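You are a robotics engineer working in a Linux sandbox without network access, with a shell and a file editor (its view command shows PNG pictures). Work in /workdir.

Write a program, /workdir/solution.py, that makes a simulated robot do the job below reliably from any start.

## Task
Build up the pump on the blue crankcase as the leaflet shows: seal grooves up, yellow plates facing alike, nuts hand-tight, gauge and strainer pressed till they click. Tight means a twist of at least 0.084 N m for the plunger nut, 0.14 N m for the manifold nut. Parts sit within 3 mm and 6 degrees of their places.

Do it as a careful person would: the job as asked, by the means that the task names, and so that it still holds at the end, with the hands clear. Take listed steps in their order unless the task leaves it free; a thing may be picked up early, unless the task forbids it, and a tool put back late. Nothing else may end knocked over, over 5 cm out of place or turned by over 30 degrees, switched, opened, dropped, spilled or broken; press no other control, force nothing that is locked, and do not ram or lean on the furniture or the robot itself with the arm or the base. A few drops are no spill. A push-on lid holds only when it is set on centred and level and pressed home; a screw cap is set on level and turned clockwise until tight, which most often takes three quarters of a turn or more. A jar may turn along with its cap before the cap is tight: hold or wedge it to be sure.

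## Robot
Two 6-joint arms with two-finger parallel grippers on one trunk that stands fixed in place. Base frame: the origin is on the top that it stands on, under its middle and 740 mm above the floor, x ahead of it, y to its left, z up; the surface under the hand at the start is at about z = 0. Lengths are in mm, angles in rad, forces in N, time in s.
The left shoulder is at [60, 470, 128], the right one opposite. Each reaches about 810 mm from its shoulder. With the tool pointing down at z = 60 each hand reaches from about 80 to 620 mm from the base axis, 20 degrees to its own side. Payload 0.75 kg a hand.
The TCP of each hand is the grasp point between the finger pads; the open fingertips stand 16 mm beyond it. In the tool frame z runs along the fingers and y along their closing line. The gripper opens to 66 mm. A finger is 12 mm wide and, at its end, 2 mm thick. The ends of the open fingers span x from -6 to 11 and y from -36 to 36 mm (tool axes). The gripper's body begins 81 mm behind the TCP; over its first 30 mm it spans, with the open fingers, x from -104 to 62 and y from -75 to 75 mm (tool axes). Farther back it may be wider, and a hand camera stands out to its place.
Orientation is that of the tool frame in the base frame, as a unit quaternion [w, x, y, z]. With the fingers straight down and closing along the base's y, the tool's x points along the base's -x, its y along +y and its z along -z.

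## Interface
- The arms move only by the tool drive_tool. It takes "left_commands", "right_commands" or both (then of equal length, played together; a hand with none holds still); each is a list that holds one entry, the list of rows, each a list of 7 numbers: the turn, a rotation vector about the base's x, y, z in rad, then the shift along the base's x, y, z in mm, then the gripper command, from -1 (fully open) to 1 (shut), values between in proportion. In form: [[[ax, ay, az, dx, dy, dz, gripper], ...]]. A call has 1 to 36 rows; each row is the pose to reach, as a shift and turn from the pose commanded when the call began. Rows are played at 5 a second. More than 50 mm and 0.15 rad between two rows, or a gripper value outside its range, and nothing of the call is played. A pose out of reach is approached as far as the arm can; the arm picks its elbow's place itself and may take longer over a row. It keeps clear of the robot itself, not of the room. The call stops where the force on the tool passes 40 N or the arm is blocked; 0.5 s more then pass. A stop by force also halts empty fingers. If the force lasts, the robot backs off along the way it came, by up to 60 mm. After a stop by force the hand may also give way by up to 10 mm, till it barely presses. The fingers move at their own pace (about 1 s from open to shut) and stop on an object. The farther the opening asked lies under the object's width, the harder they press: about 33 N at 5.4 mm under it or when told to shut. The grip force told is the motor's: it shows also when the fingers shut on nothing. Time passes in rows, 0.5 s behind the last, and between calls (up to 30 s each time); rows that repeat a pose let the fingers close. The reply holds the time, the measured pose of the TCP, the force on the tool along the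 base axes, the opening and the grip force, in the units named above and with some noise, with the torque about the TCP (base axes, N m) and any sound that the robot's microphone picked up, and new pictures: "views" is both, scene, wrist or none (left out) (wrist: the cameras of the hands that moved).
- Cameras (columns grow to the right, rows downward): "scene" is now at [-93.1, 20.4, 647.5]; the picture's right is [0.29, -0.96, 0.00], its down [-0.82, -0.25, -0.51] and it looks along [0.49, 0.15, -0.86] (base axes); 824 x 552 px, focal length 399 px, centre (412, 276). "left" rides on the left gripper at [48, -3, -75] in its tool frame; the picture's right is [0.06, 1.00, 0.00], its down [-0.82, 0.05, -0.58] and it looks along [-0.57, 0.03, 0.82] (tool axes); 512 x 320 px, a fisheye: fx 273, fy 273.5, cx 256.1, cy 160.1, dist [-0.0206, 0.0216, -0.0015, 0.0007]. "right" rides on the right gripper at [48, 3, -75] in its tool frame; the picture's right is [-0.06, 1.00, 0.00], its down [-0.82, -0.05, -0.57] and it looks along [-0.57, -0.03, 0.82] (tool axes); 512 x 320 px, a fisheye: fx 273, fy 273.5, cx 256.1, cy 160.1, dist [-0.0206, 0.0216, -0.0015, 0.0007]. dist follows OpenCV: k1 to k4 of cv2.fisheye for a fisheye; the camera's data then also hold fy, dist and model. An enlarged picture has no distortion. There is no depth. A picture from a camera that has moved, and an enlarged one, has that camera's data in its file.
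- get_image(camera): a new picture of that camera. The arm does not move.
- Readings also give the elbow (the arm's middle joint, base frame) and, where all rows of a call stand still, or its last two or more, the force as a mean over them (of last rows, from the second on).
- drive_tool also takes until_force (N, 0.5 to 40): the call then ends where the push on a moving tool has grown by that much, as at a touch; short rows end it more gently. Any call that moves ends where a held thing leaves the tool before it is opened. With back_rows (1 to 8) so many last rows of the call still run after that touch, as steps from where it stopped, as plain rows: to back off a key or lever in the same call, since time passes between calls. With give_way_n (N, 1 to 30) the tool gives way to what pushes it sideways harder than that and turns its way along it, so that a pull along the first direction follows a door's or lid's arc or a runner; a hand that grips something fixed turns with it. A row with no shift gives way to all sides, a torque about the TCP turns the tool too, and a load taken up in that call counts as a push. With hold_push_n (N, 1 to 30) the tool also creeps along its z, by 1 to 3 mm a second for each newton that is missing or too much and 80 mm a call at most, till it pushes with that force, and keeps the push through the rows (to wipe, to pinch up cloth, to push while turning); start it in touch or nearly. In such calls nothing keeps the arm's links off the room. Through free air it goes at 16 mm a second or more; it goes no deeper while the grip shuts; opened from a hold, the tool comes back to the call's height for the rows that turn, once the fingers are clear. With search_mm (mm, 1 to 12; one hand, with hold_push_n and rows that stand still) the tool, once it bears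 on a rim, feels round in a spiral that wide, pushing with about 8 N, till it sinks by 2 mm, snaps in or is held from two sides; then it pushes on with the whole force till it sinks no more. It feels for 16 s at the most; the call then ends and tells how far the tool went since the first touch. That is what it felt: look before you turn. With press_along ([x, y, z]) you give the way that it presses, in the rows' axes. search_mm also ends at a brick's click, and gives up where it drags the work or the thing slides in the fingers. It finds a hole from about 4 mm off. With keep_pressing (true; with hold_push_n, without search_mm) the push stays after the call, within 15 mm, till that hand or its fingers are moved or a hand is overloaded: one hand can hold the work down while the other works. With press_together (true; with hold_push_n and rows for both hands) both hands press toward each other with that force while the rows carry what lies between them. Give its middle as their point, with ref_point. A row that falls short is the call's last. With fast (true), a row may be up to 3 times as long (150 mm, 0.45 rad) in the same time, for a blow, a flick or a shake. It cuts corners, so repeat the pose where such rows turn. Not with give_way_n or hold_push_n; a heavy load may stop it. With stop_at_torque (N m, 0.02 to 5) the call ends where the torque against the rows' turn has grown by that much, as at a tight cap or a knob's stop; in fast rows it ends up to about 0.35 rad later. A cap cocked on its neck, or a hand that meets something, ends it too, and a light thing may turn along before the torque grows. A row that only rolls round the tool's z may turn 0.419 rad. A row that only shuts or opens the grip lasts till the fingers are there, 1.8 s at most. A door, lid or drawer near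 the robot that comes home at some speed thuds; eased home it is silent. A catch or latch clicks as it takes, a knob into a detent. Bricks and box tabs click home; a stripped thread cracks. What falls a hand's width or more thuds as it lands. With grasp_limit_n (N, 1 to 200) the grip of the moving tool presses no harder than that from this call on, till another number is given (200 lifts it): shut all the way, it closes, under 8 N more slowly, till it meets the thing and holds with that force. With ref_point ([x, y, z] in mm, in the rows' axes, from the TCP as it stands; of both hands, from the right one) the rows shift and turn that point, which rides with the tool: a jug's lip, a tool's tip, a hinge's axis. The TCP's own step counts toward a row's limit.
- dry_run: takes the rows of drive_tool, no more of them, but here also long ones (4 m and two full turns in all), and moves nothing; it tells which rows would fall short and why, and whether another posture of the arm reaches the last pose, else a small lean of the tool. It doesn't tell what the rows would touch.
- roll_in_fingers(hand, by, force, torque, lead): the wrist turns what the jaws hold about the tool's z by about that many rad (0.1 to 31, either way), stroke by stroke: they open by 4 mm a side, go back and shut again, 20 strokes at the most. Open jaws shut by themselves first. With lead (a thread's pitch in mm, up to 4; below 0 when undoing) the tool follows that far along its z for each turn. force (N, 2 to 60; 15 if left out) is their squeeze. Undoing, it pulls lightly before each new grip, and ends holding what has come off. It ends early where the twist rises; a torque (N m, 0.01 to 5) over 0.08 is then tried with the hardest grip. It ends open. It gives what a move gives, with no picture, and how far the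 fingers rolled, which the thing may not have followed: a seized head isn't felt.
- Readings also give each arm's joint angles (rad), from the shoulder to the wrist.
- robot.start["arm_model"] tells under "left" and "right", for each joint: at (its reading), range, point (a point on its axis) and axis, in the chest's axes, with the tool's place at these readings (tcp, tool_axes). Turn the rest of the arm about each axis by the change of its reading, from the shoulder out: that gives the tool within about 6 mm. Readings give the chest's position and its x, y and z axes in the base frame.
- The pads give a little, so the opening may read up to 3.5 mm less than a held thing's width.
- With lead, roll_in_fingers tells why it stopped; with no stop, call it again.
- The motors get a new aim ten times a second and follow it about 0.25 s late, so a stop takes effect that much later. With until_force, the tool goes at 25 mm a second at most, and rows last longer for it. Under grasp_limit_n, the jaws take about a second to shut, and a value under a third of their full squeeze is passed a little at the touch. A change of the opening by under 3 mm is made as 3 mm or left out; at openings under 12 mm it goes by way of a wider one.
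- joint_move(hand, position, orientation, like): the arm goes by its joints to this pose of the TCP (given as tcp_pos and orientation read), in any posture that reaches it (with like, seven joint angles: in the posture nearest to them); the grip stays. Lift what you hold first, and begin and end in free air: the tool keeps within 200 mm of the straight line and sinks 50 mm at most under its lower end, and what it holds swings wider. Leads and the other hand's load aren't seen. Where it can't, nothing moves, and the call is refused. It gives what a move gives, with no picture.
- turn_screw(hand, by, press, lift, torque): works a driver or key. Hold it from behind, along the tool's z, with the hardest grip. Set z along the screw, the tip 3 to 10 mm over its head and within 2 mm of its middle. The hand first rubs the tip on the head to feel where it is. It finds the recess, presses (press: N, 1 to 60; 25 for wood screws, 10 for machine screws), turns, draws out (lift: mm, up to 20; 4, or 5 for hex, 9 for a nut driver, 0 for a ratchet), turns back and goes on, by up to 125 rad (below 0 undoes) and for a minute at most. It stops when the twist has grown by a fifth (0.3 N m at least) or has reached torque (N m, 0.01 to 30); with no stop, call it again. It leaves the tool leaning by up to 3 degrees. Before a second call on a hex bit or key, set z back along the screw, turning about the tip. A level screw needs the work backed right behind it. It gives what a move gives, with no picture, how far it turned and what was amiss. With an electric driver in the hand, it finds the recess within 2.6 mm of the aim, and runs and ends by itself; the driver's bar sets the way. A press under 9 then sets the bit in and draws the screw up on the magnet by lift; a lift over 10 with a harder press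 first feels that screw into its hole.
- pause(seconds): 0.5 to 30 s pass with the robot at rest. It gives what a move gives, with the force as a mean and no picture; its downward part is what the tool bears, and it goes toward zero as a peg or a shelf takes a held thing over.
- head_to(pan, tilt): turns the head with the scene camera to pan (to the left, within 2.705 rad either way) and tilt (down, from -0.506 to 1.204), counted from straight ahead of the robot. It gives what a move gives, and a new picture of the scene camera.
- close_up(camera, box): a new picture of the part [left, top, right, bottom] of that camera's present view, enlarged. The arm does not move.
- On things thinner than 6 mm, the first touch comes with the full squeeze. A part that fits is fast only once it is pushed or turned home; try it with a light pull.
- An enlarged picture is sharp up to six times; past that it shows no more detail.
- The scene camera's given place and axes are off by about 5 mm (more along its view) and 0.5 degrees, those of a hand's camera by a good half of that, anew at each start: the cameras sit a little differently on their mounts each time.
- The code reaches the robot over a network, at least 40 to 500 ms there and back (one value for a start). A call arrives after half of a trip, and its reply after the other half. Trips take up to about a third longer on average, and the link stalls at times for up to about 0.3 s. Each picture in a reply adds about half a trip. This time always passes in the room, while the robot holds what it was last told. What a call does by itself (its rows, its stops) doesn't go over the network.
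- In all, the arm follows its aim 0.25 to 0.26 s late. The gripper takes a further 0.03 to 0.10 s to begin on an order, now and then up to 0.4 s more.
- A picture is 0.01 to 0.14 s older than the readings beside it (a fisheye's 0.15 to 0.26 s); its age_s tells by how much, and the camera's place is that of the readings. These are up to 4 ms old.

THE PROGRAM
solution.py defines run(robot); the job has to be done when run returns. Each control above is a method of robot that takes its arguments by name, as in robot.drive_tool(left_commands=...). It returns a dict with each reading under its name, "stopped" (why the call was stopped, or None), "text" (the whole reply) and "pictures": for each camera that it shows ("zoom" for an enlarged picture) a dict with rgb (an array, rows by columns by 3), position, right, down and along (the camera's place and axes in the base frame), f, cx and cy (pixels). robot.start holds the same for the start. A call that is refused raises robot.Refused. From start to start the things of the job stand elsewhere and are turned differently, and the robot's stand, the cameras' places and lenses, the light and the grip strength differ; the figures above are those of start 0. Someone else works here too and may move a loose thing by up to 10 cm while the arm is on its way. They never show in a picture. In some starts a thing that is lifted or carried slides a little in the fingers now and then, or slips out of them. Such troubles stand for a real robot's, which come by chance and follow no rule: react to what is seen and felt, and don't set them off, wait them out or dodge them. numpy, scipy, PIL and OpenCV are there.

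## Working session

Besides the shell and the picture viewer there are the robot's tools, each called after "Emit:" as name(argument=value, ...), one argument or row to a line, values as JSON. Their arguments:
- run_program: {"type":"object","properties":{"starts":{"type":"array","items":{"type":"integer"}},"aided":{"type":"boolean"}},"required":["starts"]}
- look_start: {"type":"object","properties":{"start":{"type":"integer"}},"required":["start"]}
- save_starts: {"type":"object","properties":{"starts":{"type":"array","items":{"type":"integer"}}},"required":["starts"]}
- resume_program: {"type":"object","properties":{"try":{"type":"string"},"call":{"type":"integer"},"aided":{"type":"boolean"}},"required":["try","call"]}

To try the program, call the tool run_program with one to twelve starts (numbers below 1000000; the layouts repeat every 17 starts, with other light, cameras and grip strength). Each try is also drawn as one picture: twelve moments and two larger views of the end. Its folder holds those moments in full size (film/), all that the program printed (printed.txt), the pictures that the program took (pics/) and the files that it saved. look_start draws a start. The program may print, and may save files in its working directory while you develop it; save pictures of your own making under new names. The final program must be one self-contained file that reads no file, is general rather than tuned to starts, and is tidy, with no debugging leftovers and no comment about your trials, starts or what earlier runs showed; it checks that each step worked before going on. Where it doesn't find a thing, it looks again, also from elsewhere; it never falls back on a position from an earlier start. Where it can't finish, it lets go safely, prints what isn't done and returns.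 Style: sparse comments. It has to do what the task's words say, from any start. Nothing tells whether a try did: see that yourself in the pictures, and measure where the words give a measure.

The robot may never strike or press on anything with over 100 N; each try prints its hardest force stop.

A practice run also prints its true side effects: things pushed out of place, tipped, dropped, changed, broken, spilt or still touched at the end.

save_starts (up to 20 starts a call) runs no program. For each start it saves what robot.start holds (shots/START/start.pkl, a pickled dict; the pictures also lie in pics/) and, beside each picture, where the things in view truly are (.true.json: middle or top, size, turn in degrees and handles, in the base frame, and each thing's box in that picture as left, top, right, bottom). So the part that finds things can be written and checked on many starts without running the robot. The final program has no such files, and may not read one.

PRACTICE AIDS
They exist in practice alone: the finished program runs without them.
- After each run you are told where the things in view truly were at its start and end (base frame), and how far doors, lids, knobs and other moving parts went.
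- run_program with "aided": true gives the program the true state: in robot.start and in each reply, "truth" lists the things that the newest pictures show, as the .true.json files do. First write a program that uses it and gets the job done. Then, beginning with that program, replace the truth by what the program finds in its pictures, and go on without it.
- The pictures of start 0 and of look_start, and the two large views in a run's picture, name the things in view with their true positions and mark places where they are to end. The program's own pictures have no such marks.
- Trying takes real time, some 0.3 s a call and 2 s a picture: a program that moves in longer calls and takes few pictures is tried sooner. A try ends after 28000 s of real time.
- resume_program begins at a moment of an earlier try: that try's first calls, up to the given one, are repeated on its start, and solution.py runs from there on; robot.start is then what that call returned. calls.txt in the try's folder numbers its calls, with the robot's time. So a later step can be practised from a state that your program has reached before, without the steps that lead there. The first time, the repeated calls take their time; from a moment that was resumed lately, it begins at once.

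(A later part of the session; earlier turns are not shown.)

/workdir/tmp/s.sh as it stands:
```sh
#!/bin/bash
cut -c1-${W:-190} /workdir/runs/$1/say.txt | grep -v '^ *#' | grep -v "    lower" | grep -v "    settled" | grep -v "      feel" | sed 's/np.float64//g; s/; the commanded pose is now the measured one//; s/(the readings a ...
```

```bash
cd /workdir && cat dev/p7_run.py dev/p8_main.py dev/dbg.py
```

```text
# ---------------------------------------------------------------- fitting

PECKS = [(0, 0, 0)] * 2 + [(r * np.cos(a), r * np.sin(a), 0) for r in (1.0, 1.9) for a in r + np.arange(5) * 2.513]
PITCH, FACET = 1.25, np.pi / 3
NUT_GRIP = frame(3 * UP, facing(0)) @ frame(-vec(PAD_MIDDLE, 0, TIP))


class Fitter(Handler):
    """Fits a held part to the pump."""

    def take_aim(self, plan):
        """Brings the part over its seat, and sets its target by the pump as this hand's camera sees it."""
        arm, kind, over = plan.arm, plan.kind, (plan.seat.way + 10) * UP
        aside, relief = 0 * UP, self.relief()
        if kind is MANIFOLD:
            aside = max((self.bench.pump[:3, 0] * x for x in (-80, 80, -50, 50)), key=lambda by: norm(by) / 20
                        + self.rate(arm, shifted(plan.goal, over + by), relief, kind.width, 0))
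        self.bring(plan, over + aside)
        view = arm.look(carry(arm.tool(), (15, 0, 60)) - 0.8 * aside, 120)
        for corners in solids(kind.shape, view.tool @ plan.held):
            view.cover(corners)
        pump = self.sight_pump(arm, view, 8, learn=kind is not MANIFOLD)
        if pump is not None:
            plan.target = pump @ inv(self.bench.pump) @ plan.target
        if kind is MANIFOLD:
            arm.move(shifted(plan.goal, over), pace=12, rest=1)

    def place(self, plan):
        """Puts the held part on its rod or into its hole, as far as it goes with ease, and opens the fingers."""
        arm, kind, seat = plan.arm, plan.kind, plan.seat
        if kind.flats == 6:
            lowest, highest = self.roll_range(arm, plan.target, kind)
            first_turn = min(highest - lowest, np.pi)
            plan.target = plan.target @ frame(R=rot_z((lowest + highest + first_turn) / 2))
        self.take_aim(plan)
        leeway = vec(0.7, 1.5, 0.01, 0.007) if kind is MANIFOLD else EXACT
        for peck in PECKS:
            goal, foot = shifted(plan.goal, peck), plan.held[:3, 3]
            arm.settle(shifted(goal, (seat.way + 2) * UP), foot, leeway)
            left = arm.lower(shifted(goal, (seat.way - seat.bite) * UP), foot, leeway)
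            say("  peck", peck, left, arm.width, self.link.reply["time"])  #DBG
            self.check_grip(plan)
            if left < 1.5 and (kind.flats != 6 or self.start_thread(plan, first_turn)):
                break
            arm.move(shifted(goal, (seat.way + 4) * UP), pace=4, rest=1, free=False)
            self.in_hand(plan)
        else:
            raise Trouble(f"the {kind.name} does not go on")
        if kind.flats != 6:
            self.slide_home(plan, goal)
        self.release(plan)

    def slide_home(self, plan, goal):
        arm, foot, clicks = plan.arm, plan.held[:3, 3], self.link.clicks
        plan.rest = arm.tool() @ plan.held
        if plan.high > 10:
            arm.move(shifted(goal, 5 * UP), pace=4, free=False)
        arm.lower(shifted(goal, -2 * UP), foot, ROUGH)
        say("  home", -arm.miss(goal, foot)[2], arm.width, self.link.reply["time"])  #DBG
        for force in {MANIFOLD: (10,), GAUGE: (14, 19), STRAINER: (14, 19)}.get(plan.kind, ()):
            if self.link.clicks == clicks and self.holds(plan):
                arm.press(force, foot)
                say("  pressed", -arm.miss(goal, foot)[2], arm.width)  #DBG
        plan.clicked = self.link.clicks > clicks
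        plan.rest = arm.tool() @ plan.held

    def inspect(self, plan, most=8.0):
        """Whether the hand's camera finds the part on its rod or in its hole, up to most above its seat."""
        arm, kind, seat = plan.arm, plan.kind, plan.seat
        pose, shape = frame(plan.target[:3, 3], self.bench.pump[:3, :3]), kind.shape
        if not kind.flats:
            shape = Shape().join(shape).join(self.pump_shape(), (0, -seat.y, -seat.z), edges=False)
        view = arm.look(carry(pose, UP * (kind.height + most) / 2), 12 + 0.6 * kind.size + most / 2)
        arm.mask_fingers(view)
        starts = [T for high in np.arange(0, most, 2.5) for T in spun(shifted(pose, high * UP), SPINS[:4 if kind.flats == 6 else 1])]
        fit = view.best_fit(shape, starts, (0.4, 0.4, 3, 0.01, 0.01, 0.3 if kind.flats == 6 else 0.01))
        keep("seated", view, fit=fit.pose, share=fit.share, kind=kind.name, arm=arm.name, width=arm.width, seat=SEATS.index(seat), at=pose, filled=[SEATS.index(s) for s in self.filled])  #DBG
        say("  seated", carry(inv(pose), fit.pose[:3, 3]), fit.share, fit.count)  #DBG
        if fit.share > 0.5:
            plan.rest = fit.pose
        return fit.share > 0.5

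    def tamp(self, plan, force):
        """Presses the part down with the fingertips, and feels how high it then sits."""
        arm, seat = plan.arm, plan.seat
        top = carry(plan.target, UP * plan.kind.height)
        tip, R = vec(PAD_MIDDLE, 0, TIP), arm.tool()[:3, :3]
        goal = frame(top, turn_onto(R[:, 2], -UP) @ R) @ frame(-tip)
        if self.rate(arm, goal, self.relief(), seat.span, 20, top[2]) == -np.inf:
            goal = frame(top, R) @ frame(-tip)
            goal = shifted(goal, UP * (top[2] - lowest_tip(goal, seat.span)))
        hover = shifted(goal, (max(0, plan.high) + 5) * UP)
        arm.move(hover, pace=5, rest=1, free=False)
        arm.settle(hover, tip, vec(1.2, 2, 0.02, 0.05))
        arm.jaws(seat.span, 2)
        arm.lower(shifted(goal, -3 * UP), tip, NEAT * (1, 2, 0.7, 1))
        say("  before tamp", -arm.miss(goal, tip)[2], arm.width)  #DBG
        arm.press(force, tip)
        plan.rest = shifted(plan.target, -arm.miss(goal, tip)[2] * UP)
        say("  after tamp", plan.high, arm.width)  #DBG

    def withdraw(self, plan):
        self.release(plan)
        self.rise(plan.arm, max(plan.seat.entry, top_of(plan.kind, plan.rest)) + 8)

    def press_home(self, plan):
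        """Presses seals home, plugs till they click, and other parts if they are not seen to be down."""
        plug, clicks = plan.kind in (GAUGE, STRAINER), self.link.clicks
        if plan.kind not in (OIL_SEAL, WATER_SEAL):
            self.withdraw(plan)
            seen = self.inspect(plan)
            if plan.clicked if plug else seen and plan.high < 2.2:
                return
        for force in (10, 18, 25)[plug:]:
            self.tamp(plan, force)
            if self.link.clicks > clicks if plug else plan.high < 1.8:
                break
        felt = plan.high
        self.withdraw(plan)
        if min(felt, plan.high if self.inspect(plan) else felt) > 3:
            raise Trouble(f"the {plan.kind.name} does not go home")

    # Nuts.

    def roll_range(self, arm, nut, kind):
        """The widest range of angles through which the open hand can roll round a nut."""
        relief, posts, fingers = self.relief(), self.pump_shape(), finger_points(kind.width + 9, 1.5)
        angles = arm.sign * arm.joints(nut @ NUT_GRIP)[5] + np.arange(-2.7, 2.71, 0.06)
        rooms = []
        for T in (pose @ NUT_GRIP for pose in spun(nut, angles)):
            clear = arm.reaches(T) and relief.room(arm, T, kind.width + 9, floor=STUD_TOP + 4) > 3
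            rooms.append(posts.clearance(carry(inv(self.bench.pump) @ shifted(T, -2.5 * UP), fingers)) if clear else -1)
        for least in (2.5, 1.5, 0):
            runs = [list(run) for free, run in itertools.groupby(range(len(angles)), lambda k: rooms[k] > least) if free]
            widest = max(runs, key=lambda run: len(run) - 0.05 * abs(np.mean(run) - len(angles) / 2), default=[])
            if len(widest) > 23:
                return angles[widest[0]], angles[widest[-1]]
        raise Trouble(f"there is no room to turn the {kind.name}")

    def roll_path(self, arm, nut, grip, first, last, step):
        angles = np.linspace(first, last, int(abs(last - first) / step) + 2)[1:]
        return [arm.joints(pose @ grip) for pose in spun(nut, angles)]

    def start_thread(self, plan, angle):
        """Gives the nut its first turn, and tries with a light pull whether the thread has taken."""
        arm, foot = plan.arm, plan.held[:3, 3]
        nut, lead = shifted(plan.target, (plan.seat.way - plan.seat.bite - 0.5) * UP), arm.strain(3, foot)
        arm.play(arm.spaced([q + lead for q in self.roll_path(arm, nut, inv(plan.held), 0, -angle, 0.12)]))
        self.check_grip(plan)
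        low, slack = arm.tool(), arm.q.copy()
        arm.play(arm.spaced([slack] + [slack + arm.strain(-force, foot) for force in (1, 2, 3, 4, 4)]))
        risen = arm.tool()[2, 3] - low[2, 3]
        say("  first turn", angle, "at", (low @ plan.held)[2, 3] - nut[2, 3], "pull", risen, arm.width, arm.reading("wrist_force"))  #DBG
        if risen > 4:
            return False
        plan.rest = frame(carry(low, foot), rot_z(yaw_of(low @ plan.held)))
        return True

    def turn_nut(self, arm, nut, first, last, feel):
        """Grips the nut and turns it. With feel, it ends where the nut forces the fingers apart. Returns how it ended."""
        if not feel:
            aims = [arm.aim] + arm.spaced(self.roll_path(arm, nut, NUT_GRIP, first, last, 0.12))
            return last, arm.play(aims, [1.0] * len(aims))
        arm.jaws(0)
        narrowest, angle = arm.width, first
        for ahead in np.linspace(first, last, int((first - last) / 0.38) + 2)[1:]:
            stopped, angle = arm.play(arm.spaced(self.roll_path(arm, nut, NUT_GRIP, angle, ahead, 0.1))), ahead
            say("      feel", round(angle, 2), arm.reading("wrist_torque")[2], arm.width, arm.reading("gripper_force"), stopped and stopped[-50:-37])  #DBG
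            if stopped or arm.width > narrowest + 0.5:
                return angle, stopped or SLIPPED
            narrowest = min(narrowest, arm.width)
        return angle, None

    def screw_down(self, plan):
        """Turns the nut till it forces the fingers apart thrice running, which takes about twice the twist asked for."""
        arm, kind, home = plan.arm, plan.kind, plan.target
        lowest, highest = self.roll_range(arm, home, kind)
        span = FACET * np.clip((highest - lowest) // FACET, 1, 3)
        end = max(lowest, (lowest + highest - span) / 2)
        left, flats, foot = plan.high, yaw_of(inv(home) @ plan.rest), inv(NUT_GRIP)[:3, 3]
        slips, since = 0, np.inf
        say("  range", lowest, highest, "left", left)  #DBG
        for stroke in range(70):
            first = flats + FACET * np.floor((min(highest, end + span + FACET / 2) + 1e-6 - flats) / FACET)
            nut, now = shifted(home, max(0, left) * UP), arm.sign * (arm.joints(home @ NUT_GRIP)[5] - arm.q[5])
            above = shifted(nut, UP * max(0, -arm.miss(nut @ NUT_GRIP, foot)[2] - 2))
            arm.follow(self.roll_path(arm, above, NUT_GRIP, now, first, 0.125), 1, True, kind.width + 9.5)
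            arm.settle(nut @ frame(R=rot_z(first)) @ NUT_GRIP, foot, vec(1.6, 1.4, 0.03, 0.08))
            if stroke % 4 == 1 and left > 1 and self.inspect(plan, plan.seat.way):
                left = plan.high - 1
            feel = slips or left < 0.4 + PITCH * (first - end) / (2 * np.pi)
            last, stopped = self.turn_nut(arm, nut, first, max(lowest, min(end, first - 1.2)) if feel else end, feel)
            left, since = left - PITCH * (first - last) / (2 * np.pi), since + first - last
            say("  stroke", stroke, round(first, 2), round(last, 2), "left", round(left, 2), stopped and stopped[-13:], arm.width, arm.miss(nut @ frame(R=rot_z(last)) @ NUT_GRIP, foot)[:3], self.link.reply["time"])  #DBG
            if stopped and SLIPPED not in stopped or arm.width < 0.75 * kind.width and not stopped:
                raise Trouble(f"the {kind.name} could not be turned")
            if stopped:
                slips, since = slips * (since < 1.8) + 1, 0
            slips *= since < 1.8
            flats = last + (0.25 if stopped else FACET / 2 * (arm.width > 0.945 * kind.width + 0.9))
            if slips == 3:
                return
        raise Trouble(f"the {kind.name} does not come tight")

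    def tighten(self, plan):
        for _ in range(3):
            self.screw_down(plan)
            self.withdraw(plan)
            if not self.inspect(plan, plan.seat.way):
                raise Trouble(f"the {plan.kind.name} is not on its thread")
            if plan.high < 1.8:
                return
        if plan.high > 3:
            raise Trouble(f"the {plan.kind.name} does not go home")


# ---------------------------------------------------------------- the job

MOST_STEPS, MOST_SETBACKS = 60, 12


class Assembly(Fitter):
    """Takes the leaflet's steps in their order, and mends what goes wrong on the way."""

    def __init__(self, robot):
        super().__init__(robot)
        self.surveyed = False
        self.under_way = None
        self.lost_near = None

    def free_hand(self, plan):
        """After a setback: a part still held goes back to where it came from, and the hand rises clear."""
        arm, seat = plan.arm, plan.seat
        plan.part.failed.append((arm, plan.lean))
        hand = carry(arm.tool(), TIP * UP)
        at_seat = seat is not None and norm((hand - plan.target[:3, 3])[:2]) < 12 and hand[2] > DECK - 10
        holding = plan.rest is None and self.holds(plan)
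        if not holding:
            self.release(plan)
        self.rise(arm, max(hand[2] + 10, (seat.entry + 10 if at_seat else 10) + plan.kind.height))
        if holding:
            plan.target, plan.seat = plan.source, None
            self.set_down(plan)
        elif not (at_seat and self.inspect(plan, seat.way + 3)) and (plan.rest is None or plan.kind.flats == 6):
            plan.rest, self.lost_near = None, hand * (1, 1, 0)
        if plan.rest is None:
            self.under_way = None

    def step(self):
        if not self.surveyed:
            self.survey()
            self.surveyed = True
        if self.under_way:
            self.free_hand(self.under_way)
        kind = self.empty[0].kind
        if self.under_way is None:
            if self.lacking(kind, 0) > 0 and (self.lost_near is not None or all(part.kind is not kind for part in self.parts)):
                self.search(kind, self.bench.pump[:3, 3] if self.lost_near is None else self.lost_near)
            self.lost_near = None
            self.under_way = self.choose(kind)
            self.pick(self.under_way)
            (self.place if self.under_way.seat else self.set_down)(self.under_way)
        plan = self.under_way
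        if plan.seat:
            (self.tighten if kind.flats == 6 else self.press_home)(plan)
            self.empty.remove(plan.seat)
            self.filled.append(plan.seat)
            say("DONE", kind.name, plan.seat.y, "high", plan.high, "t", self.link.reply["time"], clock())  #DBG
        self.under_way = None

    def build(self):
        """Returns why the pump could not be finished, or None."""
        setbacks = 0
        for _ in range(MOST_STEPS):
            try:
                self.step()
            except Trouble as trouble:
                say("TROUBLE", trouble, self.link.reply["time"], clock())  #DBG
                setbacks += 1
                if setbacks > MOST_SETBACKS:
                    return str(trouble)
            if not self.empty:
                return None
        return "it took too many steps"

    def leave(self):
        """Puts down what is still held, and takes the hands clear."""
        steps = [lambda: self.under_way and self.free_hand(self.under_way)]
        for step in steps + [lambda arm=arm: self.park(arm) for arm in self.arms]:
            try:
                step()
            except Trouble as trouble:
                print(f"While leaving off: {trouble}.")


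def run(robot):
    job = Assembly(robot)
    reason = job.build()
    job.leave()
    if reason:
        print(f"Not done ({reason}):", ", ".join(seat.kind.name for seat in job.empty))


import pickle, time, os, re, traceback
np.set_printoptions(precision=2, suppress=True, linewidth=200)
T0=time.time(); LIMIT=float(@LIMIT@)
MODES=@MODES@
def clock(): return '[wall %d cpu %d]'%(time.time()-T0,time.process_time())
def say(*a):
    with open('say.txt','a') as f: print(*[round(float(x),3) if isinstance(x,(float,np.floating)) else x for x in a],file=f)
NKEPT=[0]
def keep(tag,view,**kw):
    with open('log.pkl','ab') as f: pickle.dump(dict(tag=tag,jpg=cv2.imencode('.jpg',view.rgb,[1,95])[1],f=view.f,centre=view.centre,pose=view.pose,q=getattr(view,'q',None),tool=getattr(view,'tool',None),**kw),f)
    if tag not in('note',): say('      #%d %s'%(NKEPT[0],tag))
    NKEPT[0]+=1
def probe_nut(job,plan,left):
    if not PROBE[0]: return
    rest=plan.rest
    ok=job.inspect(plan,plan.seat.way); say('  PROBE left',left,'seen',plan.high if ok else None); plan.rest=rest
PROBE=[False]
class Counting:
    def __init__(s,robot): s._r=robot; s.start=robot.start; s.n=0
    def __getattr__(s,k):
        if k.startswith('__'): raise AttributeError(k)
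        f=getattr(s._r,k)
        if k=='Refused': return f
        def g(**kw):
            if time.time()-T0>LIMIT: say('WALL CLOCK GUARD'); raise SystemExit('wall clock guard')
            s.n+=1; r=f(**kw)
            if r.get('stopped'): say('  STOPPED',s.n,k,r['stopped'])
            odd=[l for l in r.get('text','').split('\n') if l.strip() and not l.startswith(('time','left_','right_','chest','head','left joints','right joints','stopped','stops so far'))]
            if odd and k not in('close_up','get_image','head_to'): say('  TEXT',s.n,k,odd)
            return r
        return g
_survey=Assembly.survey
def survey(self):
    _survey(self)
    m=re.search(r'start(\d+)',os.getcwd()); mode=MODES.get(int(m.group(1))) if m else None
    say('cwd',os.getcwd(),'mode',mode)
    if mode: self.empty=[SEATS[k] for k in mode]; PROBE[0]=True
Assembly.survey=survey
_note=Assembly.note
def note(self,view,kinds,tumbled):
    others=[p for p in self.parts if not any(s.kind is p.kind for s in self.empty)]
    _note(self,view,kinds,tumbled); self.parts+=[p for p in others if p not in self.parts]
if MODES: Assembly.note=note
_run=run
def run(robot):
    r=Counting(robot)
    try: _run(r)
    except SystemExit: pass
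    except Exception: say(traceback.format_exc()); print(traceback.format_exc()[-1500:])
    import resource; say('END calls',r.n,clock(),'MB',resource.getrusage(0).ru_maxrss//1024)
    print(''.join(l for l in open('say.txt') if l.startswith(('TROUBLE','END','WALL')))[-900:])
```

```bash
cd /workdir && ls runs | tail -30; tmp/s.sh 032_start0 | grep -n -i -B12 -A6 "refused" | head -120
```

```text
021_start0
022_start0
022_start2
023_start0
024_start0
025_start0
026_start0
027_start0
028_start0
029_start0
030_start0
031_start0
031_start1
031_start2
031_start3
031_start5
031_start6
031_start7
032_start0
032_start10
032_start11
032_start12
032_start13
032_start14
032_start15
032_start16
032_start4
032_start7
032_start8
032_start9
287-  held [-2.5  -0.18 46.09] change [ 0.17 -0.12 -0.22 -0.93  0.44 -0.2 ] 0.956 37.8
288-  down [165.29   0.7   -0.74] target [165.   0.   0.]
289-PLAN pump manifold [165.28   0.58  25.26] -> 0 left lean 0 merit 17.6 bold 0 t 1789.5 [wall 1154 cpu 123]
290-  TEXT 955 drive_tool ['right hand out of reach, approached as far as the arm can: row 13 (row 13: the arm is stretched; short by 8.0 mm and 0.0 rad)']
291-  STOPPED 956 drive_tool stopped in row 20 (left hand): the force on the tool passed its limit at 40 N  (hand on the other arm); the commanded pose is n
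292-  TEXT 956 drive_tool ['left hand out of reach, approached as far as the arm can: row 19 (row 19: the arm would meet the other arm; short by 6.0 mm and 0.0 rad)']
293-TROUBLE the left arm was stopped in row 20 (left hand): the force on the tool passed its limit at 40 N  (hand on the other arm); the commanded pose is n
294-PLAN pump manifold [165.28   0.58  25.26] -> 0 left lean 0.2 merit 15.8 bold 0 t 1800.8 [wall 1159 cpu 124]
295-  TEXT 959 drive_tool ['left hand out of reach, approached as far as the arm can: row 3 (row 3: the arm would meet the other arm; short by 15.0 mm and 0.035 rad)']
296-  see pump manifold [167.94   0.65   0.41] moved [ 2.65 -0.05  1.15] 0.983
297-  TEXT 961 drive_tool ['left hand out of reach, approached as far as the arm can: row 1 (row 1: the arm would meet the other arm; short by 6.0 mm and 0.017 rad)']
298-  see pump manifold [166.63   1.39   0.25] moved [-1.31  0.75 -0.16] 0.98
299:TROUBLE drive_tool was refused: row 10 steps farther than a row can; nothing moved 1803.8 [wall 1164 cpu 125]
300-PLAN pump manifold [166.63   1.39  26.25] -> 0 left lean -0.2 merit 15.178 bold 0 t 1807.4 [wall 1165 cpu 125]
301-  TEXT 966 drive_tool ['left hand out of reach, approached as far as the arm can: row 5 (row 5: the arm would meet the other arm; short by 3.0 mm and 0.052 rad)']
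302-  see pump manifold [165.85   4.16  -2.12] moved [-0.78  2.76 -2.37] 0.981
303-  tight route -0.008
304-  TEXT 968 drive_tool ['left hand out of reach, approached as far as the arm can: row 1 (row 1: the arm would meet the other arm; short by 5.0 mm and 0.035 rad)']
305-  see pump manifold [165.83   4.16  -2.34] moved [-0.02  0.   -0.21] 0.985
306-  tight route -0.007
307-  TEXT 970 drive_tool ['left hand out of reach, approached as far as the arm can: row 1 (row 1: the arm would meet the other arm; short by 5.0 mm and 0.035 rad)']
308:TROUBLE drive_tool was refused: row 11 steps farther than a row can; nothing moved 1813.1 [wall 1173 cpu 128]
309-PLAN pump manifold [165.83   4.16  23.66] -> 0 left lean 0 merit 13.6 bold 0 t 1815.7 [wall 1175 cpu 128]
310-  TEXT 974 drive_tool ['left hand out of reach, approached as far as the arm can: row 1 (row 1: the arm would meet the other arm; short by 13.0 mm and 0.017 rad)']
311-  see pump manifold [165.99   4.09  -2.36] moved [ 0.16 -0.08 -0.03] 0.981
312-  TEXT 976 drive_tool ['left hand out of reach, approached as far as the arm can: row 1 (row 1: the arm would meet the other arm; short by 9.0 mm and 0.035 rad)']
313-  see pump manifold [165.7    3.82  -2.23] moved [-0.29 -0.27  0.13] 0.979
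314-  TEXT 978 drive_tool ['left hand out of reach, approached as far as the arm can: row 1 (row 1: the arm would meet the other arm; short by 11.0 mm and 0.035 rad)']
315:TROUBLE drive_tool was refused: row 11 steps farther than a row can; nothing moved 1819.9 [wall 1180 cpu 129]
316-PLAN pump manifold [165.71   3.82  23.77] -> 0 left lean 0.4 merit 12.4 bold 0 t 1822.5 [wall 1181 cpu 130]
317-  TEXT 982 drive_tool ['left hand out of reach, approached as far as the arm can: row 1 (row 1: the arm would meet the other arm; short by 3.0 mm and 0.0 rad)']
318-  see pump manifold [166.     2.49  -1.65] moved [ 0.3  -1.33  0.58] 0.983
319-  TEXT 984 drive_tool ['left hand out of reach, approached as far as the arm can: row 6 (row 6: the arm would meet the other arm; short by 3.0 mm and 0.035 rad)']
320-  see pump manifold [166.76   1.39  -0.33] moved [ 0.76 -1.1   1.33] 0.972
321-  TEXT 986 drive_tool ['left hand out of reach, approached as far as the arm can: row 4 (row 4: the arm would meet the other arm; short by 9.0 mm and 0.035 rad)']
322:TROUBLE drive_tool was refused: row 11 steps farther than a row can; nothing moved 1828.4 [wall 1187 cpu 131]
323-  TEXT 989 drive_tool ['left hand out of reach, approached as far as the arm can: row 3 (row 3: the arm would meet the other arm; short by 5.0 mm and 0.0 rad)']
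324-PLAN pump manifold [166.77   1.39  25.67] -> 0 left lean 0.2 merit 11.8 bold 0 t 1830.8 [wall 1190 cpu 132]
325-  TEXT 990 drive_tool ['left hand out of reach, approached as far as the arm can: row 2 (row 2: the arm would meet the other arm; short by 4.0 mm and 0.0 rad)']
326-  see pump manifold [166.47   1.41  -0.33] moved [-0.29  0.02 -0.  ] 0.973
327-  TEXT 992 drive_tool ['left hand out of reach, approached as far as the arm can: row 1 (row 1: the arm would meet the other arm; short by 7.0 mm and 0.017 rad)']
328-  see pump manifold [166.44   1.37  -0.33] moved [-0.03 -0.04  0.  ] 0.972
329:TROUBLE drive_tool was refused: row 10 steps farther than a row can; nothing moved 1833.8 [wall 1196 cpu 133]
330-  TEXT 996 drive_tool ['left hand out of reach, approached as far as the arm can: row 2 (row 2: the arm would meet the other arm; short by 6.0 mm and 0.017 rad)']
331-PLAN pump manifold [166.45   1.37  25.67] -> 0 left lean -0.2 merit 11.178 bold 0 t 1836.5 [wall 1198 cpu 134]
332-  tight route -1.112
333-  TEXT 997 drive_tool ['left hand out of reach, approached as far as the arm can: row 2 (row 2: the arm would meet the other arm; short by 4.0 mm and 0.017 rad)']
334-  see pump manifold [166.43   1.32  -0.35] moved [-0.02 -0.05 -0.03] 0.972
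335-  tight route -1.11
336-  TEXT 999 drive_tool ['left hand out of reach, approached as far as the arm can: row 2 (row 2: the arm would meet the other arm; short by 4.0 mm and 0.017 rad)']
337-  see pump manifold [166.51   1.32  -0.11] moved [0.08 0.   0.24] 0.971
338-  tight route -1.104
339-  TEXT 1001 drive_tool ['left hand out of reach, approached as far as the arm can: row 2 (row 2: the arm would meet the other arm; short by 5.0 mm and 0.017 rad)']
340:TROUBLE drive_tool was refused: row 4 steps farther than a row can; nothing moved 1842.1 [wall 1206 cpu 136]
341-  TEXT 1004 drive_tool ['left hand out of reach, approached as far as the arm can: row 2 (row 2: the arm would meet the other arm; short by 5.0 mm and 0.0 rad)']
342-PLAN pump manifold [166.52   1.32  25.89] -> 0 left lean -0.4 merit 10.769 bold 0 t 1844.3 [wall 1208 cpu 136]
343-  TEXT 1005 drive_tool ['left hand out of reach, approached as far as the arm can: row 3 (row 3: the arm would meet the other arm; short by 10.0 mm and 0.017 rad)']
344-  see pump manifold [166.31   1.56  -0.31] moved [-0.2   0.24 -0.2 ] 0.973
345-  TEXT 1007 drive_tool ['left hand out of reach, approached as far as the arm can: row 7 (row 7: the arm would meet the other arm; short by 11.0 mm and 0.087 rad)']
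346-  see pump manifold [166.32   1.34  -0.28] moved [ 0.01 -0.22  0.04] 0.975
--
348-  TEXT 1010 drive_tool ['left hand out of reach, approached as far as the arm can: row 1 (row 1: the arm would meet the other arm; short by 15.0 mm and 0.035 rad)']
349-    NOT settled 0 [ -39.04  -20.3  -242.85  378.17  300.33  -71.91]
350-  TEXT 1011 drive_tool ['left hand out of reach, approached as far as the arm can: row 2 (row 2: the arm would meet the other arm; short by 3.0 mm and 0.0 rad)']
351-  TEXT 1012 drive_tool ['left hand out of reach, approached as far as the arm can: row 1 (row 1: the arm would meet the other arm; short by 40.0 mm and 0.07 rad)']
352-    NOT settled 0 [ -35.01  -20.18 -263.7   397.1   266.64  -72.71]
353-TROUBLE the fingers do not get round the pump manifold 1853.0 [wall 1216 cpu 137]
354-PLAN pump manifold [166.33   1.34  25.72] -> 0 left lean 0 merit 9.6 bold 0 t 1855.7 [wall 1218 cpu 138]
355-  TEXT 1015 drive_tool ['left hand out of reach, approached as far as the arm can: row 1 (row 1: the arm would meet the other arm; short by 14.0 mm and 0.035 rad)']
356-  see pump manifold [166.33   1.57   0.02] moved [0.01 0.23 0.3 ] 0.982
357-  TEXT 1017 drive_tool ['left hand out of reach, approached as far as the arm can: row 1 (row 1: the arm would meet the other arm; short by 10.0 mm and 0.017 rad)']
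358-  see pump manifold [166.35   1.63  -0.05] moved [ 0.02  0.06 -0.07] 0.979
359-  TEXT 1019 drive_tool ['left hand out of reach, approached as far as the arm can: row 1 (row 1: the arm would meet the other arm; short by 11.0 mm and 0.017 rad)']
360:TROUBLE drive_tool was refused: row 8 steps farther than a row can; nothing moved 1859.5 [wall 1222 cpu 139]
361-  TEXT 1022 drive_tool ['left hand out of reach, approached as far as the arm can: row 3 (row 3: the arm would meet the other arm; short by 3.0 mm and 0.0 rad)']
362-PLAN pump manifold [166.36   1.63  25.95] -> 0 left lean 0.4 merit 8.4 bold 0 t 1861.8 [wall 1224 cpu 140]
363-  TEXT 1023 drive_tool ['left hand out of reach, approached as far as the arm can: row 1 (row 1: the arm would meet the other arm; short by 5.0 mm and 0.017 rad)']
364-  see pump manifold [166.45   1.19   0.  ] moved [ 0.1  -0.44  0.05] 0.981
365-  TEXT 1026 drive_tool ['left hand out of reach, approached as far as the arm can: row 1 (row 1: the arm would meet the other arm; short by 5.0 mm and 0.035 rad)']
366-  see pump manifold [166.45   1.2    0.14] moved [-0.    0.01  0.14] 0.987
367-  TEXT 1028 drive_tool ['left hand out of reach, approached as far as the arm can: row 1 (row 1: the arm would meet the other arm; short by 6.0 mm and 0.035 rad)']
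368:TROUBLE drive_tool was refused: row 11 steps farther than a row can; nothing moved 1867.5 [wall 1230 cpu 141]
369-  TEXT 1031 drive_tool ['left hand out of reach, approached as far as the arm can: row 2 (row 2: the arm would meet the other arm; short by 5.0 mm and 0.0 rad)']
370-PLAN pump manifold [166.46   1.2   26.14] -> 0 left lean 0.2 merit 7.8 bold 0 t 1869.7 [wall 1231 cpu 141]
371-  TEXT 1032 drive_tool ['left hand out of reach, approached as far as the arm can: row 1 (row 1: the arm would meet the other arm; short by 7.0 mm and 0.035 rad)']
372-  see pump manifold [166.11   1.22   0.01] moved [-0.34  0.01 -0.13] 0.982
373-  TEXT 1035 drive_tool ['left hand out of reach, approached as far as the arm can: row 1 (row 1: the arm would meet the other arm; short by 7.0 mm and 0.035 rad)']
374-  see pump manifold [166.15   1.2    0.04] moved [ 0.04 -0.02  0.02] 0.986
375-  TEXT 1037 drive_tool ['left hand out of reach, approached as far as the arm can: row 1 (row 1: the arm would meet the other arm; short by 7.0 mm and 0.035 rad)']
376:TROUBLE drive_tool was refused: row 10 steps farther than a row can; nothing moved 1874.7 [wall 1237 cpu 142]
377-  TEXT 1040 drive_tool ['left hand out of reach, approached as far as the arm can: row 2 (row 2: the arm would meet the other arm; short by 5.0 mm and 0.0 rad)']
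378-PLAN pump manifold [166.16   1.2   26.04] -> 0 left lean -0.2 merit 7.178 bold 0 t 1876.9 [wall 1238 cpu 143]
379-  tight route -0.237
380-  TEXT 1041 drive_tool ['left hand out of reach, approached as far as the arm can: row 1 (row 1: the arm would meet the other arm; short by 5.0 mm and 0.035 rad)']
381-  see pump manifold [166.14   1.17   0.04] moved [-0.01 -0.03  0.01] 0.982
382-  tight route -0.242
383-  TEXT 1044 drive_tool ['left hand out of reach, approached as far as the arm can: row 1 (row 1: the arm would meet the other arm; short by 4.0 mm and 0.035 rad)']
384-  see pump manifold [166.09   1.22   0.09] moved [-0.05  0.05  0.04] 0.989
385-  tight route -0.483
386-  TEXT 1046 drive_tool ['left hand out of reach, approached as far as the arm can: row 1 (row 1: the arm would meet the other arm; short by 4.0 mm and 0.035 rad)']
387:TROUBLE drive_tool was refused: row 10 steps farther than a row can; nothing moved 1882.4 [wall 1244 cpu 144]
388-  TEXT 1049 drive_tool ['left hand out of reach, approached as far as the arm can: row 2 (row 2: the arm would meet the other arm; short by 5.0 mm and 0.0 rad)']
389-PLAN pump manifold [166.1    1.22  26.09] -> 0 left lean -0.4 merit 6.777 bold 0 t 1884.6 [wall 1245 cpu 145]
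390-  TEXT 1050 drive_tool ['left hand out of reach, approached as far as the arm can: row 1 (row 1: the arm would meet the other arm; short by 9.0 mm and 0.035 rad)']
391-  see pump manifold [166.42   1.34   0.11] moved [0.33 0.11 0.02] 0.981
392-  TEXT 1053 drive_tool ['left hand out of reach, approached as far as the arm can: row 1 (row 1: the arm would meet the other arm; short by 9.0 mm and 0.035 rad)']
393-  see pump manifold [166.35   1.36   0.09] moved [-0.07  0.02 -0.02] 0.986
394-  TEXT 1055 drive_tool ['left hand out of reach, approached as far as the arm can: row 1 (row 1: the arm would meet the other arm; short by 10.0 mm and 0.035 rad)']
395:TROUBLE drive_tool was refused: row 9 steps farther than a row can; nothing moved 1889.7 [wall 1251 cpu 145]
396-  TEXT 1058 drive_tool ['left hand out of reach, approached as far as the arm can: row 1 (row 1: the arm would meet the other arm; short by 3.0 mm and 0.0 rad)']
397-  TEXT 1059 drive_tool ['left hand out of reach, approached as far as the arm can: row 1 (row 1: the arm would meet the other arm; short by 16.0 mm and 0.017 rad)']
398-END calls 1059 [wall 1252 cpu 146] MB 167
```

```bash
cd /workdir && ls runs/032_start0 && tail -30 runs/032_start0/calls.txt | cut -c1-250
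```

```text
calls.txt
film
film.png
log.pkl
pics
printed.txt
say.txt
solution.py
1019 1866.1 s drive_tool
1020 1866.2 s close_up
1021 1867.5 s drive_tool
1022 1868.8 s drive_tool
1023 1869.7 s drive_tool
1024 1871.1 s drive_tool
1025 1872.1 s drive_tool
1026 1872.2 s close_up
1027 1873.4 s drive_tool
1028 1873.5 s close_up
1029 1874.7 s drive_tool
1030 1875.9 s drive_tool
1031 1876.9 s drive_tool
1032 1878.3 s drive_tool
1033 1879.7 s drive_tool
1034 1879.8 s close_up
1035 1881.1 s drive_tool
1036 1881.1 s close_up
1037 1882.4 s drive_tool
1038 1883.6 s drive_tool
1039 1884.6 s drive_tool
1040 1885.8 s drive_tool
1041 1887.2 s drive_tool
1042 1887.3 s close_up
1043 1888.4 s drive_tool
1044 1888.5 s close_up
1045 1889.7 s drive_tool
1046 1890.9 s drive_tool
1047 1891.6 s drive_tool
1048 1892.5 s drive_tool
```

```bash
cd /workdir && for s in 0 7; do echo == $s; tmp/s.sh 032_start$s | grep -n -m1 -B22 -A6 "other arm"; done; grep -h "out of reach" runs/032_start*/say.txt | grep -v "other arm" | cut -c1-220
```

```text
== 0
269-DONE water seal 0.0 high -0.511 t 1660.9 [wall 1059 cpu 110]
270-PLAN water seal [351.57 -94.07   4.62] -> 42.0 left lean 0.4 merit 8.607 bold 0 t 1660.9 [wall 1062 cpu 113]
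271-  see water seal [350.9  -93.41   0.75] moved [-0.67  0.67  0.79] 0.844
272-  see water seal [350.82 -93.62   1.33] moved [-0.08 -0.22  0.58] 0.846
273-  shut 18.2 3.6 [-0.41  0.32  1.24] 1683.4
274-  held [ 4.93  0.04 20.71] change [ 1.58  0.05 -1.6   0.15  1.79  0.17] 0.816 18.2
275-  pump [-0.48 -1.24 -0.14 -0.32  0.21 -0.07] 0.96 127.621
276-  peck (0, 0, 0) -0.121 23.8 1700.9
277-  home -1.746 23.8 1706.3
278-  before tamp 0.164 19.3
279-    press 10 [-5.0, 4.7, 15.0] [284.18 202.48 121.24] 0
280-  after tamp 0.563 18.8
281-  seated [0.4  0.68 1.25] 0.843 65.717
282-DONE water seal 42.0 high 1.25 t 1724.3 [wall 1105 cpu 116]
283-PLAN pump manifold [461.22 -66.3   25.49] -> [165.   0.   0.] right lean -0.2 merit 13.781 bold 0 t 1724.3 [wall 1110 cpu 119]
284-  see pump manifold [458.04 -71.28   1.91] moved [-3.17 -5.02  2.42] 0.982
285-  see pump manifold [458.09 -71.65   2.1 ] moved [ 0.05 -0.36  0.18] 0.963
286-  shut 37.8 32.5 [-0.08  1.29  0.66] 1756.3
287-  held [-2.5  -0.18 46.09] change [ 0.17 -0.12 -0.22 -0.93  0.44 -0.2 ] 0.956 37.8
288-  down [165.29   0.7   -0.74] target [165.   0.   0.]
289-PLAN pump manifold [165.28   0.58  25.26] -> 0 left lean 0 merit 17.6 bold 0 t 1789.5 [wall 1154 cpu 123]
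290-  TEXT 955 drive_tool ['right hand out of reach, approached as far as the arm can: row 13 (row 13: the arm is stretched; short by 8.0 mm and 0.0 rad)']
291:  STOPPED 956 drive_tool stopped in row 20 (left hand): the force on the tool passed its limit at 40 N  (hand on the other arm); the commanded pose is n
292-  TEXT 956 drive_tool ['left hand out of reach, approached as far as the arm can: row 19 (row 19: the arm would meet the other arm; short by 6.0 mm and 0.0 rad)']
293-TROUBLE the left arm was stopped in row 20 (left hand): the force on the tool passed its limit at 40 N  (hand on the other arm); the commanded pose is n
294-PLAN pump manifold [165.28   0.58  25.26] -> 0 left lean 0.2 merit 15.8 bold 0 t 1800.8 [wall 1159 cpu 124]
295-  TEXT 959 drive_tool ['left hand out of reach, approached as far as the arm can: row 3 (row 3: the arm would meet the other arm; short by 15.0 mm and 0.035 rad)']
296-  see pump manifold [167.94   0.65   0.41] moved [ 2.65 -0.05  1.15] 0.983
297-  TEXT 961 drive_tool ['left hand out of reach, approached as far as the arm can: row 1 (row 1: the arm would meet the other arm; short by 6.0 mm and 0.017 rad)']
== 7
260-SEARCH [161.54   4.9    0.  ] [('water seal', 162.0, 1.0, 1, (0.85))] lacking 0 2152.5
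261-PLAN water seal [162.5    1.17   4.65] -> 42.0 left lean 0 merit 16.2 bold 0 t 2152.5 [wall 1256 cpu 110]
262-  see water seal [163.58   0.95   0.98] moved [ 1.09 -0.21  0.98] 0.846
263-  see water seal [163.28   1.12   1.25] moved [-0.3   0.16  0.27] 0.856
264-  shut 19.2 2.6 [ 0.31 -0.15  0.05] 2179.8
265-  held [ 2.9  -0.06 21.36] change [ 0.13 -0.04 -2.6   0.03  0.91  0.06] 0.76 19.2
266-  pump [-0.31 -0.13  0.14 -0.12  0.02 -0.01] 0.958 115.912
267-  peck (0, 0, 0) -0.678 23.8 2200.2
268-  home -1.352 23.8 2206.2
269-  before tamp 0.191 19.9
270-    press 10 [0.6, -1.1, 17.6] [266.13 142.71 119.47] 0
271-  after tamp 0.322 19.6
272-  seated [-0.03 -0.21 -0.19] 0.592 63.891
273-DONE water seal 42.0 high -0.187 t 2232.4 [wall 1301 cpu 113]
274-PLAN pump manifold [ 284.21 -153.89   25.9 ] -> [165.   0.   0.] right lean 0 merit 17.6 bold 0 t 2232.4 [wall 1306 cpu 115]
275-  see pump manifold [ 286.57 -154.34    1.3 ] moved [ 2.35 -0.45  1.4 ] 0.974
276-  see pump manifold [ 286.57 -154.36    1.11] moved [ 0.   -0.02 -0.19] 0.977
277-  shut 37.8 26.0 [-0.21  1.43 -0.58] 2260.8
278-  held [ 1.88 -0.09 48.08] change [ 0.09  0.47 -0.39  0.3   0.   -0.09] 0.964 37.8
279-  down [163.98  -1.4   -0.9 ] target [165.   0.   0.]
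280-PLAN pump manifold [163.91  -1.31  25.1 ] -> 0 left lean 0 merit 17.6 bold 0 t 2281.2 [wall 1335 cpu 118]
281-  TEXT 1005 drive_tool ['right hand out of reach, approached as far as the arm can: row 13 (row 13: the arm is stretched; short by 14.0 mm and 0.017 rad)']
282:  STOPPED 1006 drive_tool stopped in row 18 (right hand): the force on the tool passed its limit at 40 N  (hand on the other arm); the commanded pose is
283-  TEXT 1006 drive_tool ['left hand out of reach, approached as far as the arm can: row 17 (row 17: the arm would meet the other arm; short by 6.0 mm and 0.017 rad)']
284-TROUBLE the left arm was stopped in row 18 (right hand): the force on the tool passed its limit at 40 N  (hand on the other arm); the commanded pose is 
285-PLAN pump manifold [163.91  -1.31  25.1 ] -> 0 left lean 0.2 merit 15.8 bold 0 t 2293.8 [wall 1340 cpu 119]
286-  TEXT 1009 drive_tool ['left hand out of reach, approached as far as the arm can: row 3 (row 3: the arm would meet the other arm; short by 9.0 mm and 0.017 rad)']
287-  see pump manifold [161.67   0.93   0.2 ] moved [-2.31  2.33  1.1 ] 1.0
288-  TEXT 1011 drive_tool ['left hand out of reach, approached as far as the arm can: row 1 (row 1: the arm would meet the other arm; short by 13.0 mm and 0.035 rad)']
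  TEXT 46 drive_tool ['right hand out of reach, approached as far as the arm can: row 21 (row 21: the arm is stretched; short by 5.0 mm and 0.035 rad)']
  TEXT 955 drive_tool ['right hand out of reach, approached as far as the arm can: row 13 (row 13: the arm is stretched; short by 8.0 mm and 0.0 rad)']
  TEXT 46 drive_tool ['right hand out of reach, approached as far as the arm can: row 21 (row 21: the arm is stretched; short by 5.0 mm and 0.035 rad)']
  TEXT 1127 drive_tool ['right hand out of reach, approached as far as the arm can: row 22 (row 22: the arm is stretched; short by 6.0 mm and 0.07 rad)']
  TEXT 1152 drive_tool ['right hand out of reach, approached as far as the arm can: row 23 (row 23: the arm is stretched; short by 6.0 mm and 0.07 rad)']
  TEXT 1005 drive_tool ['right hand out of reach, approached as far as the arm can: row 13 (row 13: the arm is stretched; short by 14.0 mm and 0.017 rad)']
```

```bash
cd /workdir && for s in 0 4 7 8 9 10 11 12 13 14 15 16; do echo == $s; grep -h -E "TROUBLE|STOPPED|tight route|END|NOT settled" runs/032_start$s/say.txt | grep -v "refused" | grep -v "left the tool" | cut -c1-170 | head -24; done
```

```text
== 0
    NOT settled 8 [-1.84 -1.01 -1.89 15.96 18.75 12.51]
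  tight route -4.55
  STOPPED 956 drive_tool stopped in row 20 (left hand): the force on the tool passed its limit at 40 N (the readings are from after the stop) (hand on the other arm); the
TROUBLE the left arm was stopped in row 20 (left hand): the force on the tool passed its limit at 40 N (the readings are from after the stop) (hand on the other arm); the
  tight route -0.008
  tight route -0.007
  tight route -1.112
  tight route -1.11
  tight route -1.104
    NOT settled 0 [ -39.04  -20.3  -242.85  378.17  300.33  -71.91]
    NOT settled 0 [ -35.01  -20.18 -263.7   397.1   266.64  -72.71]
TROUBLE the fingers do not get round the pump manifold 1853.0 [wall 1216 cpu 137]
  tight route -0.237
  tight route -0.242
  tight route -0.483
END calls 1059 [wall 1252 cpu 146] MB 167
== 4
    NOT settled 8 [-0.27  1.18 -0.39 -7.58 -1.06 -0.13]
  tight route -0.24
  tight route -15.998
TROUBLE there is no clear way for the arm 2570.8 [wall 1720 cpu 139]
  tight route -14.838
TROUBLE there is no clear way for the arm 2576.3 [wall 1724 cpu 141]
  tight route -14.214
TROUBLE there is no clear way for the arm 2580.8 [wall 1727 cpu 143]
  tight route -14.751
TROUBLE there is no clear way for the arm 2585.5 [wall 1731 cpu 145]
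  tight route -8.509
END calls 1432 [wall 1778 cpu 150] MB 159
== 7
TROUBLE the water seal is not where it was 2135.5 [wall 1248 cpu 109]
  STOPPED 1006 drive_tool stopped in row 18 (right hand): the force on the tool passed its limit at 40 N (the readings are from after the stop) (hand on the other arm); t
TROUBLE the left arm was stopped in row 18 (right hand): the force on the tool passed its limit at 40 N (the readings are from after the stop) (hand on the other arm); th
    NOT settled 0 [ -86.25  -63.42 -235.97  -81.1    11.36 -222.6 ]
END calls 1099 [wall 1425 cpu 138] MB 162
== 8
TROUBLE the ceramic plunger is not where it was 516.1 [wall 375 cpu 48]
  STOPPED 1377 drive_tool stopped in row 12 (left hand): the force on the tool passed its limit at 40 N (the readings are from after the stop); the commanded pose is now 
END calls 1413 [wall 1921 cpu 146] MB 145
== 9
TROUBLE the plunger nut is not in the hand 1274.8 [wall 766 cpu 77]
    NOT settled 8 [ -0.57  -1.35  -1.53 -12.17 -12.06  -7.31]
  tight route -17.0
TROUBLE there is no clear way for the arm 1915.1 [wall 1166 cpu 112]
  tight route -17.0
TROUBLE there is no clear way for the arm 1919.8 [wall 1169 cpu 114]
  STOPPED 1138 drive_tool stopped in row 12 (right hand): the force on the tool passed its limit at 42 N (the readings are from after the stop); the commanded pose is now
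TROUBLE the pump manifold does not go home 2025.1 [wall 1250 cpu 118]
  STOPPED 1180 drive_tool stopped in row 13 (right hand): the force on the tool passed its limit at 42 N (the readings are from after the stop); the commanded pose is now
TROUBLE the pump manifold does not go home 2077.6 [wall 1289 cpu 120]
  STOPPED 1225 drive_tool stopped in row 13 (right hand): the force on the tool passed its limit at 41 N (the readings are from after the stop); the commanded pose is now
TROUBLE the pump manifold does not go home 2133.9 [wall 1331 cpu 123]
  STOPPED 1264 drive_tool stopped in row 12 (right hand): the force on the tool passed its limit at 40 N (the readings are from after the stop); the commanded pose is now
TROUBLE the pump manifold does not go home 2184.0 [wall 1366 cpu 125]
  STOPPED 1308 drive_tool stopped in row 12 (right hand): the force on the tool passed its limit at 40 N (the readings are from after the stop); the commanded pose is now
TROUBLE the pump manifold does not go home 2238.6 [wall 1401 cpu 127]
  STOPPED 1352 drive_tool stopped in row 13 (right hand): the force on the tool passed its limit at 42 N (the readings are from after the stop); the commanded pose is now
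TROUBLE the pump manifold does not go home 2294.6 [wall 1438 cpu 130]
  STOPPED 1388 drive_tool stopped in row 12 (right hand): the force on the tool passed its limit at 41 N (the readings are from after the stop); the commanded pose is now
TROUBLE the pump manifold does not go home 2342.0 [wall 1474 cpu 133]
  STOPPED 1429 drive_tool stopped in row 13 (right hand): the force on the tool passed its limit at 41 N (the readings are from after the stop); the commanded pose is now
TROUBLE the pump manifold does not go home 2394.4 [wall 1513 cpu 136]
  STOPPED 1470 drive_tool stopped in row 13 (right hand): the force on the tool passed its limit at 42 N (the readings are from after the stop); the commanded pose is now
TROUBLE the pump manifold does not go home 2446.9 [wall 1552 cpu 139]
== 10
    NOT settled 8 [  0.92  -0.87   0.38   7.05 -21.94  30.25]
    NOT settled 8 [ 0.64 -0.94 -1.69 -0.14 -8.79 -1.72]
TROUBLE no water seal was found 2158.8 [wall 1280 cpu 121]
TROUBLE no water seal was found 2363.6 [wall 1375 cpu 135]
TROUBLE no water seal was found 2568.8 [wall 1468 cpu 150]
TROUBLE no water seal was found 2775.5 [wall 1568 cpu 166]
TROUBLE no water seal was found 2981.5 [wall 1659 cpu 182]
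TROUBLE no water seal was found 3187.8 [wall 1751 cpu 198]
TROUBLE no water seal was found 3393.0 [wall 1843 cpu 213]
TROUBLE no water seal was found 3598.3 [wall 1932 cpu 228]
TROUBLE no water seal was found 3798.6 [wall 2010 cpu 238]
TROUBLE no water seal was found 4001.3 [wall 2090 cpu 251]
TROUBLE no water seal was found 4206.8 [wall 2174 cpu 266]
TROUBLE no water seal was found 4414.5 [wall 2266 cpu 283]
TROUBLE no water seal was found 4622.1 [wall 2355 cpu 300]
END calls 1916 [wall 2355 cpu 300] MB 161
== 11
TROUBLE the water seal is not where it was 1681.7 [wall 1057 cpu 106]
END calls 1279 [wall 1680 cpu 151] MB 160
== 12
END calls 1428 [wall 1966 cpu 161] MB 168
== 13
TROUBLE the plunger nut is not where it was 871.6 [wall 560 cpu 60]
TROUBLE the plunger nut is not where it was 897.8 [wall 576 cpu 65]
TROUBLE there is no room to grip the plunger nut 1172.4 [wall 725 cpu 78]
  tight route -16.841
TROUBLE there is no clear way for the arm 1655.8 [wall 976 cpu 103]
  tight route -1.0
TROUBLE the manifold nut is not in the hand 2107.9 [wall 1303 cpu 134]
END calls 1437 [wall 1810 cpu 166] MB 165
== 14
TROUBLE the ceramic plunger is not where it was 546.5 [wall 391 cpu 48]
  STOPPED 1130 drive_tool stopped in row 5 (right hand): the arm was blocked; the commanded pose is now the measured one
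TROUBLE the right arm was stopped in row 5 (right hand): the arm was blocked; the commanded pose is now the measured one 2296.6 [wall 1386 cpu 136]
  STOPPED 1154 drive_tool stopped in row 36 (right hand): the force on the tool passed its limit at 43 N (the readings are from after the stop); the commanded pose is now
TROUBLE the right arm was stopped in row 36 (right hand): the force on the tool passed its limit at 43 N (the readings are from after the stop); the commanded pose is now
    NOT settled 8 [-0.1  -1.31  0.43 -1.14 -6.48  7.48]
  STOPPED 1362 drive_tool stopped in row 4 (right hand): the force on the tool passed its limit at 40 N (the readings are from after the stop); the commanded pose is now 
TROUBLE the manifold nut could not be turned 2816.7 [wall 1814 cpu 162]
TROUBLE the manifold nut is not where it was 2968.4 [wall 1915 cpu 211]
TROUBLE the manifold nut is not where it was 3185.2 [wall 2032 cpu 256]
TROUBLE the manifold nut is not where it was 3400.9 [wall 2154 cpu 311]
TROUBLE the manifold nut is not where it was 3669.2 [wall 2320 cpu 389]
TROUBLE the manifold nut is not where it was 3897.6 [wall 2472 cpu 457]
TROUBLE the manifold nut is not where it was 4179.0 [wall 2653 cpu 537]
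TROUBLE the manifold nut is not where it was 4402.6 [wall 2794 cpu 600]
TROUBLE the manifold nut is not where it was 4624.4 [wall 2927 cpu 651]
TROUBLE the manifold nut is not where it was 4849.1 [wall 3061 cpu 704]
END calls 1888 [wall 3066 cpu 704] MB 159
== 15
TROUBLE the plunger nut is not in the hand 1026.3 [wall 613 cpu 60]
END calls 1400 [wall 1796 cpu 140] MB 161
== 16
  STOPPED 948 drive_tool stopped in row 13 (left hand): the force on the tool passed its limit at 44 N (the readings are from after the stop); the commanded pose is now t
END calls 1281 [wall 1855 cpu 158] MB 167
```

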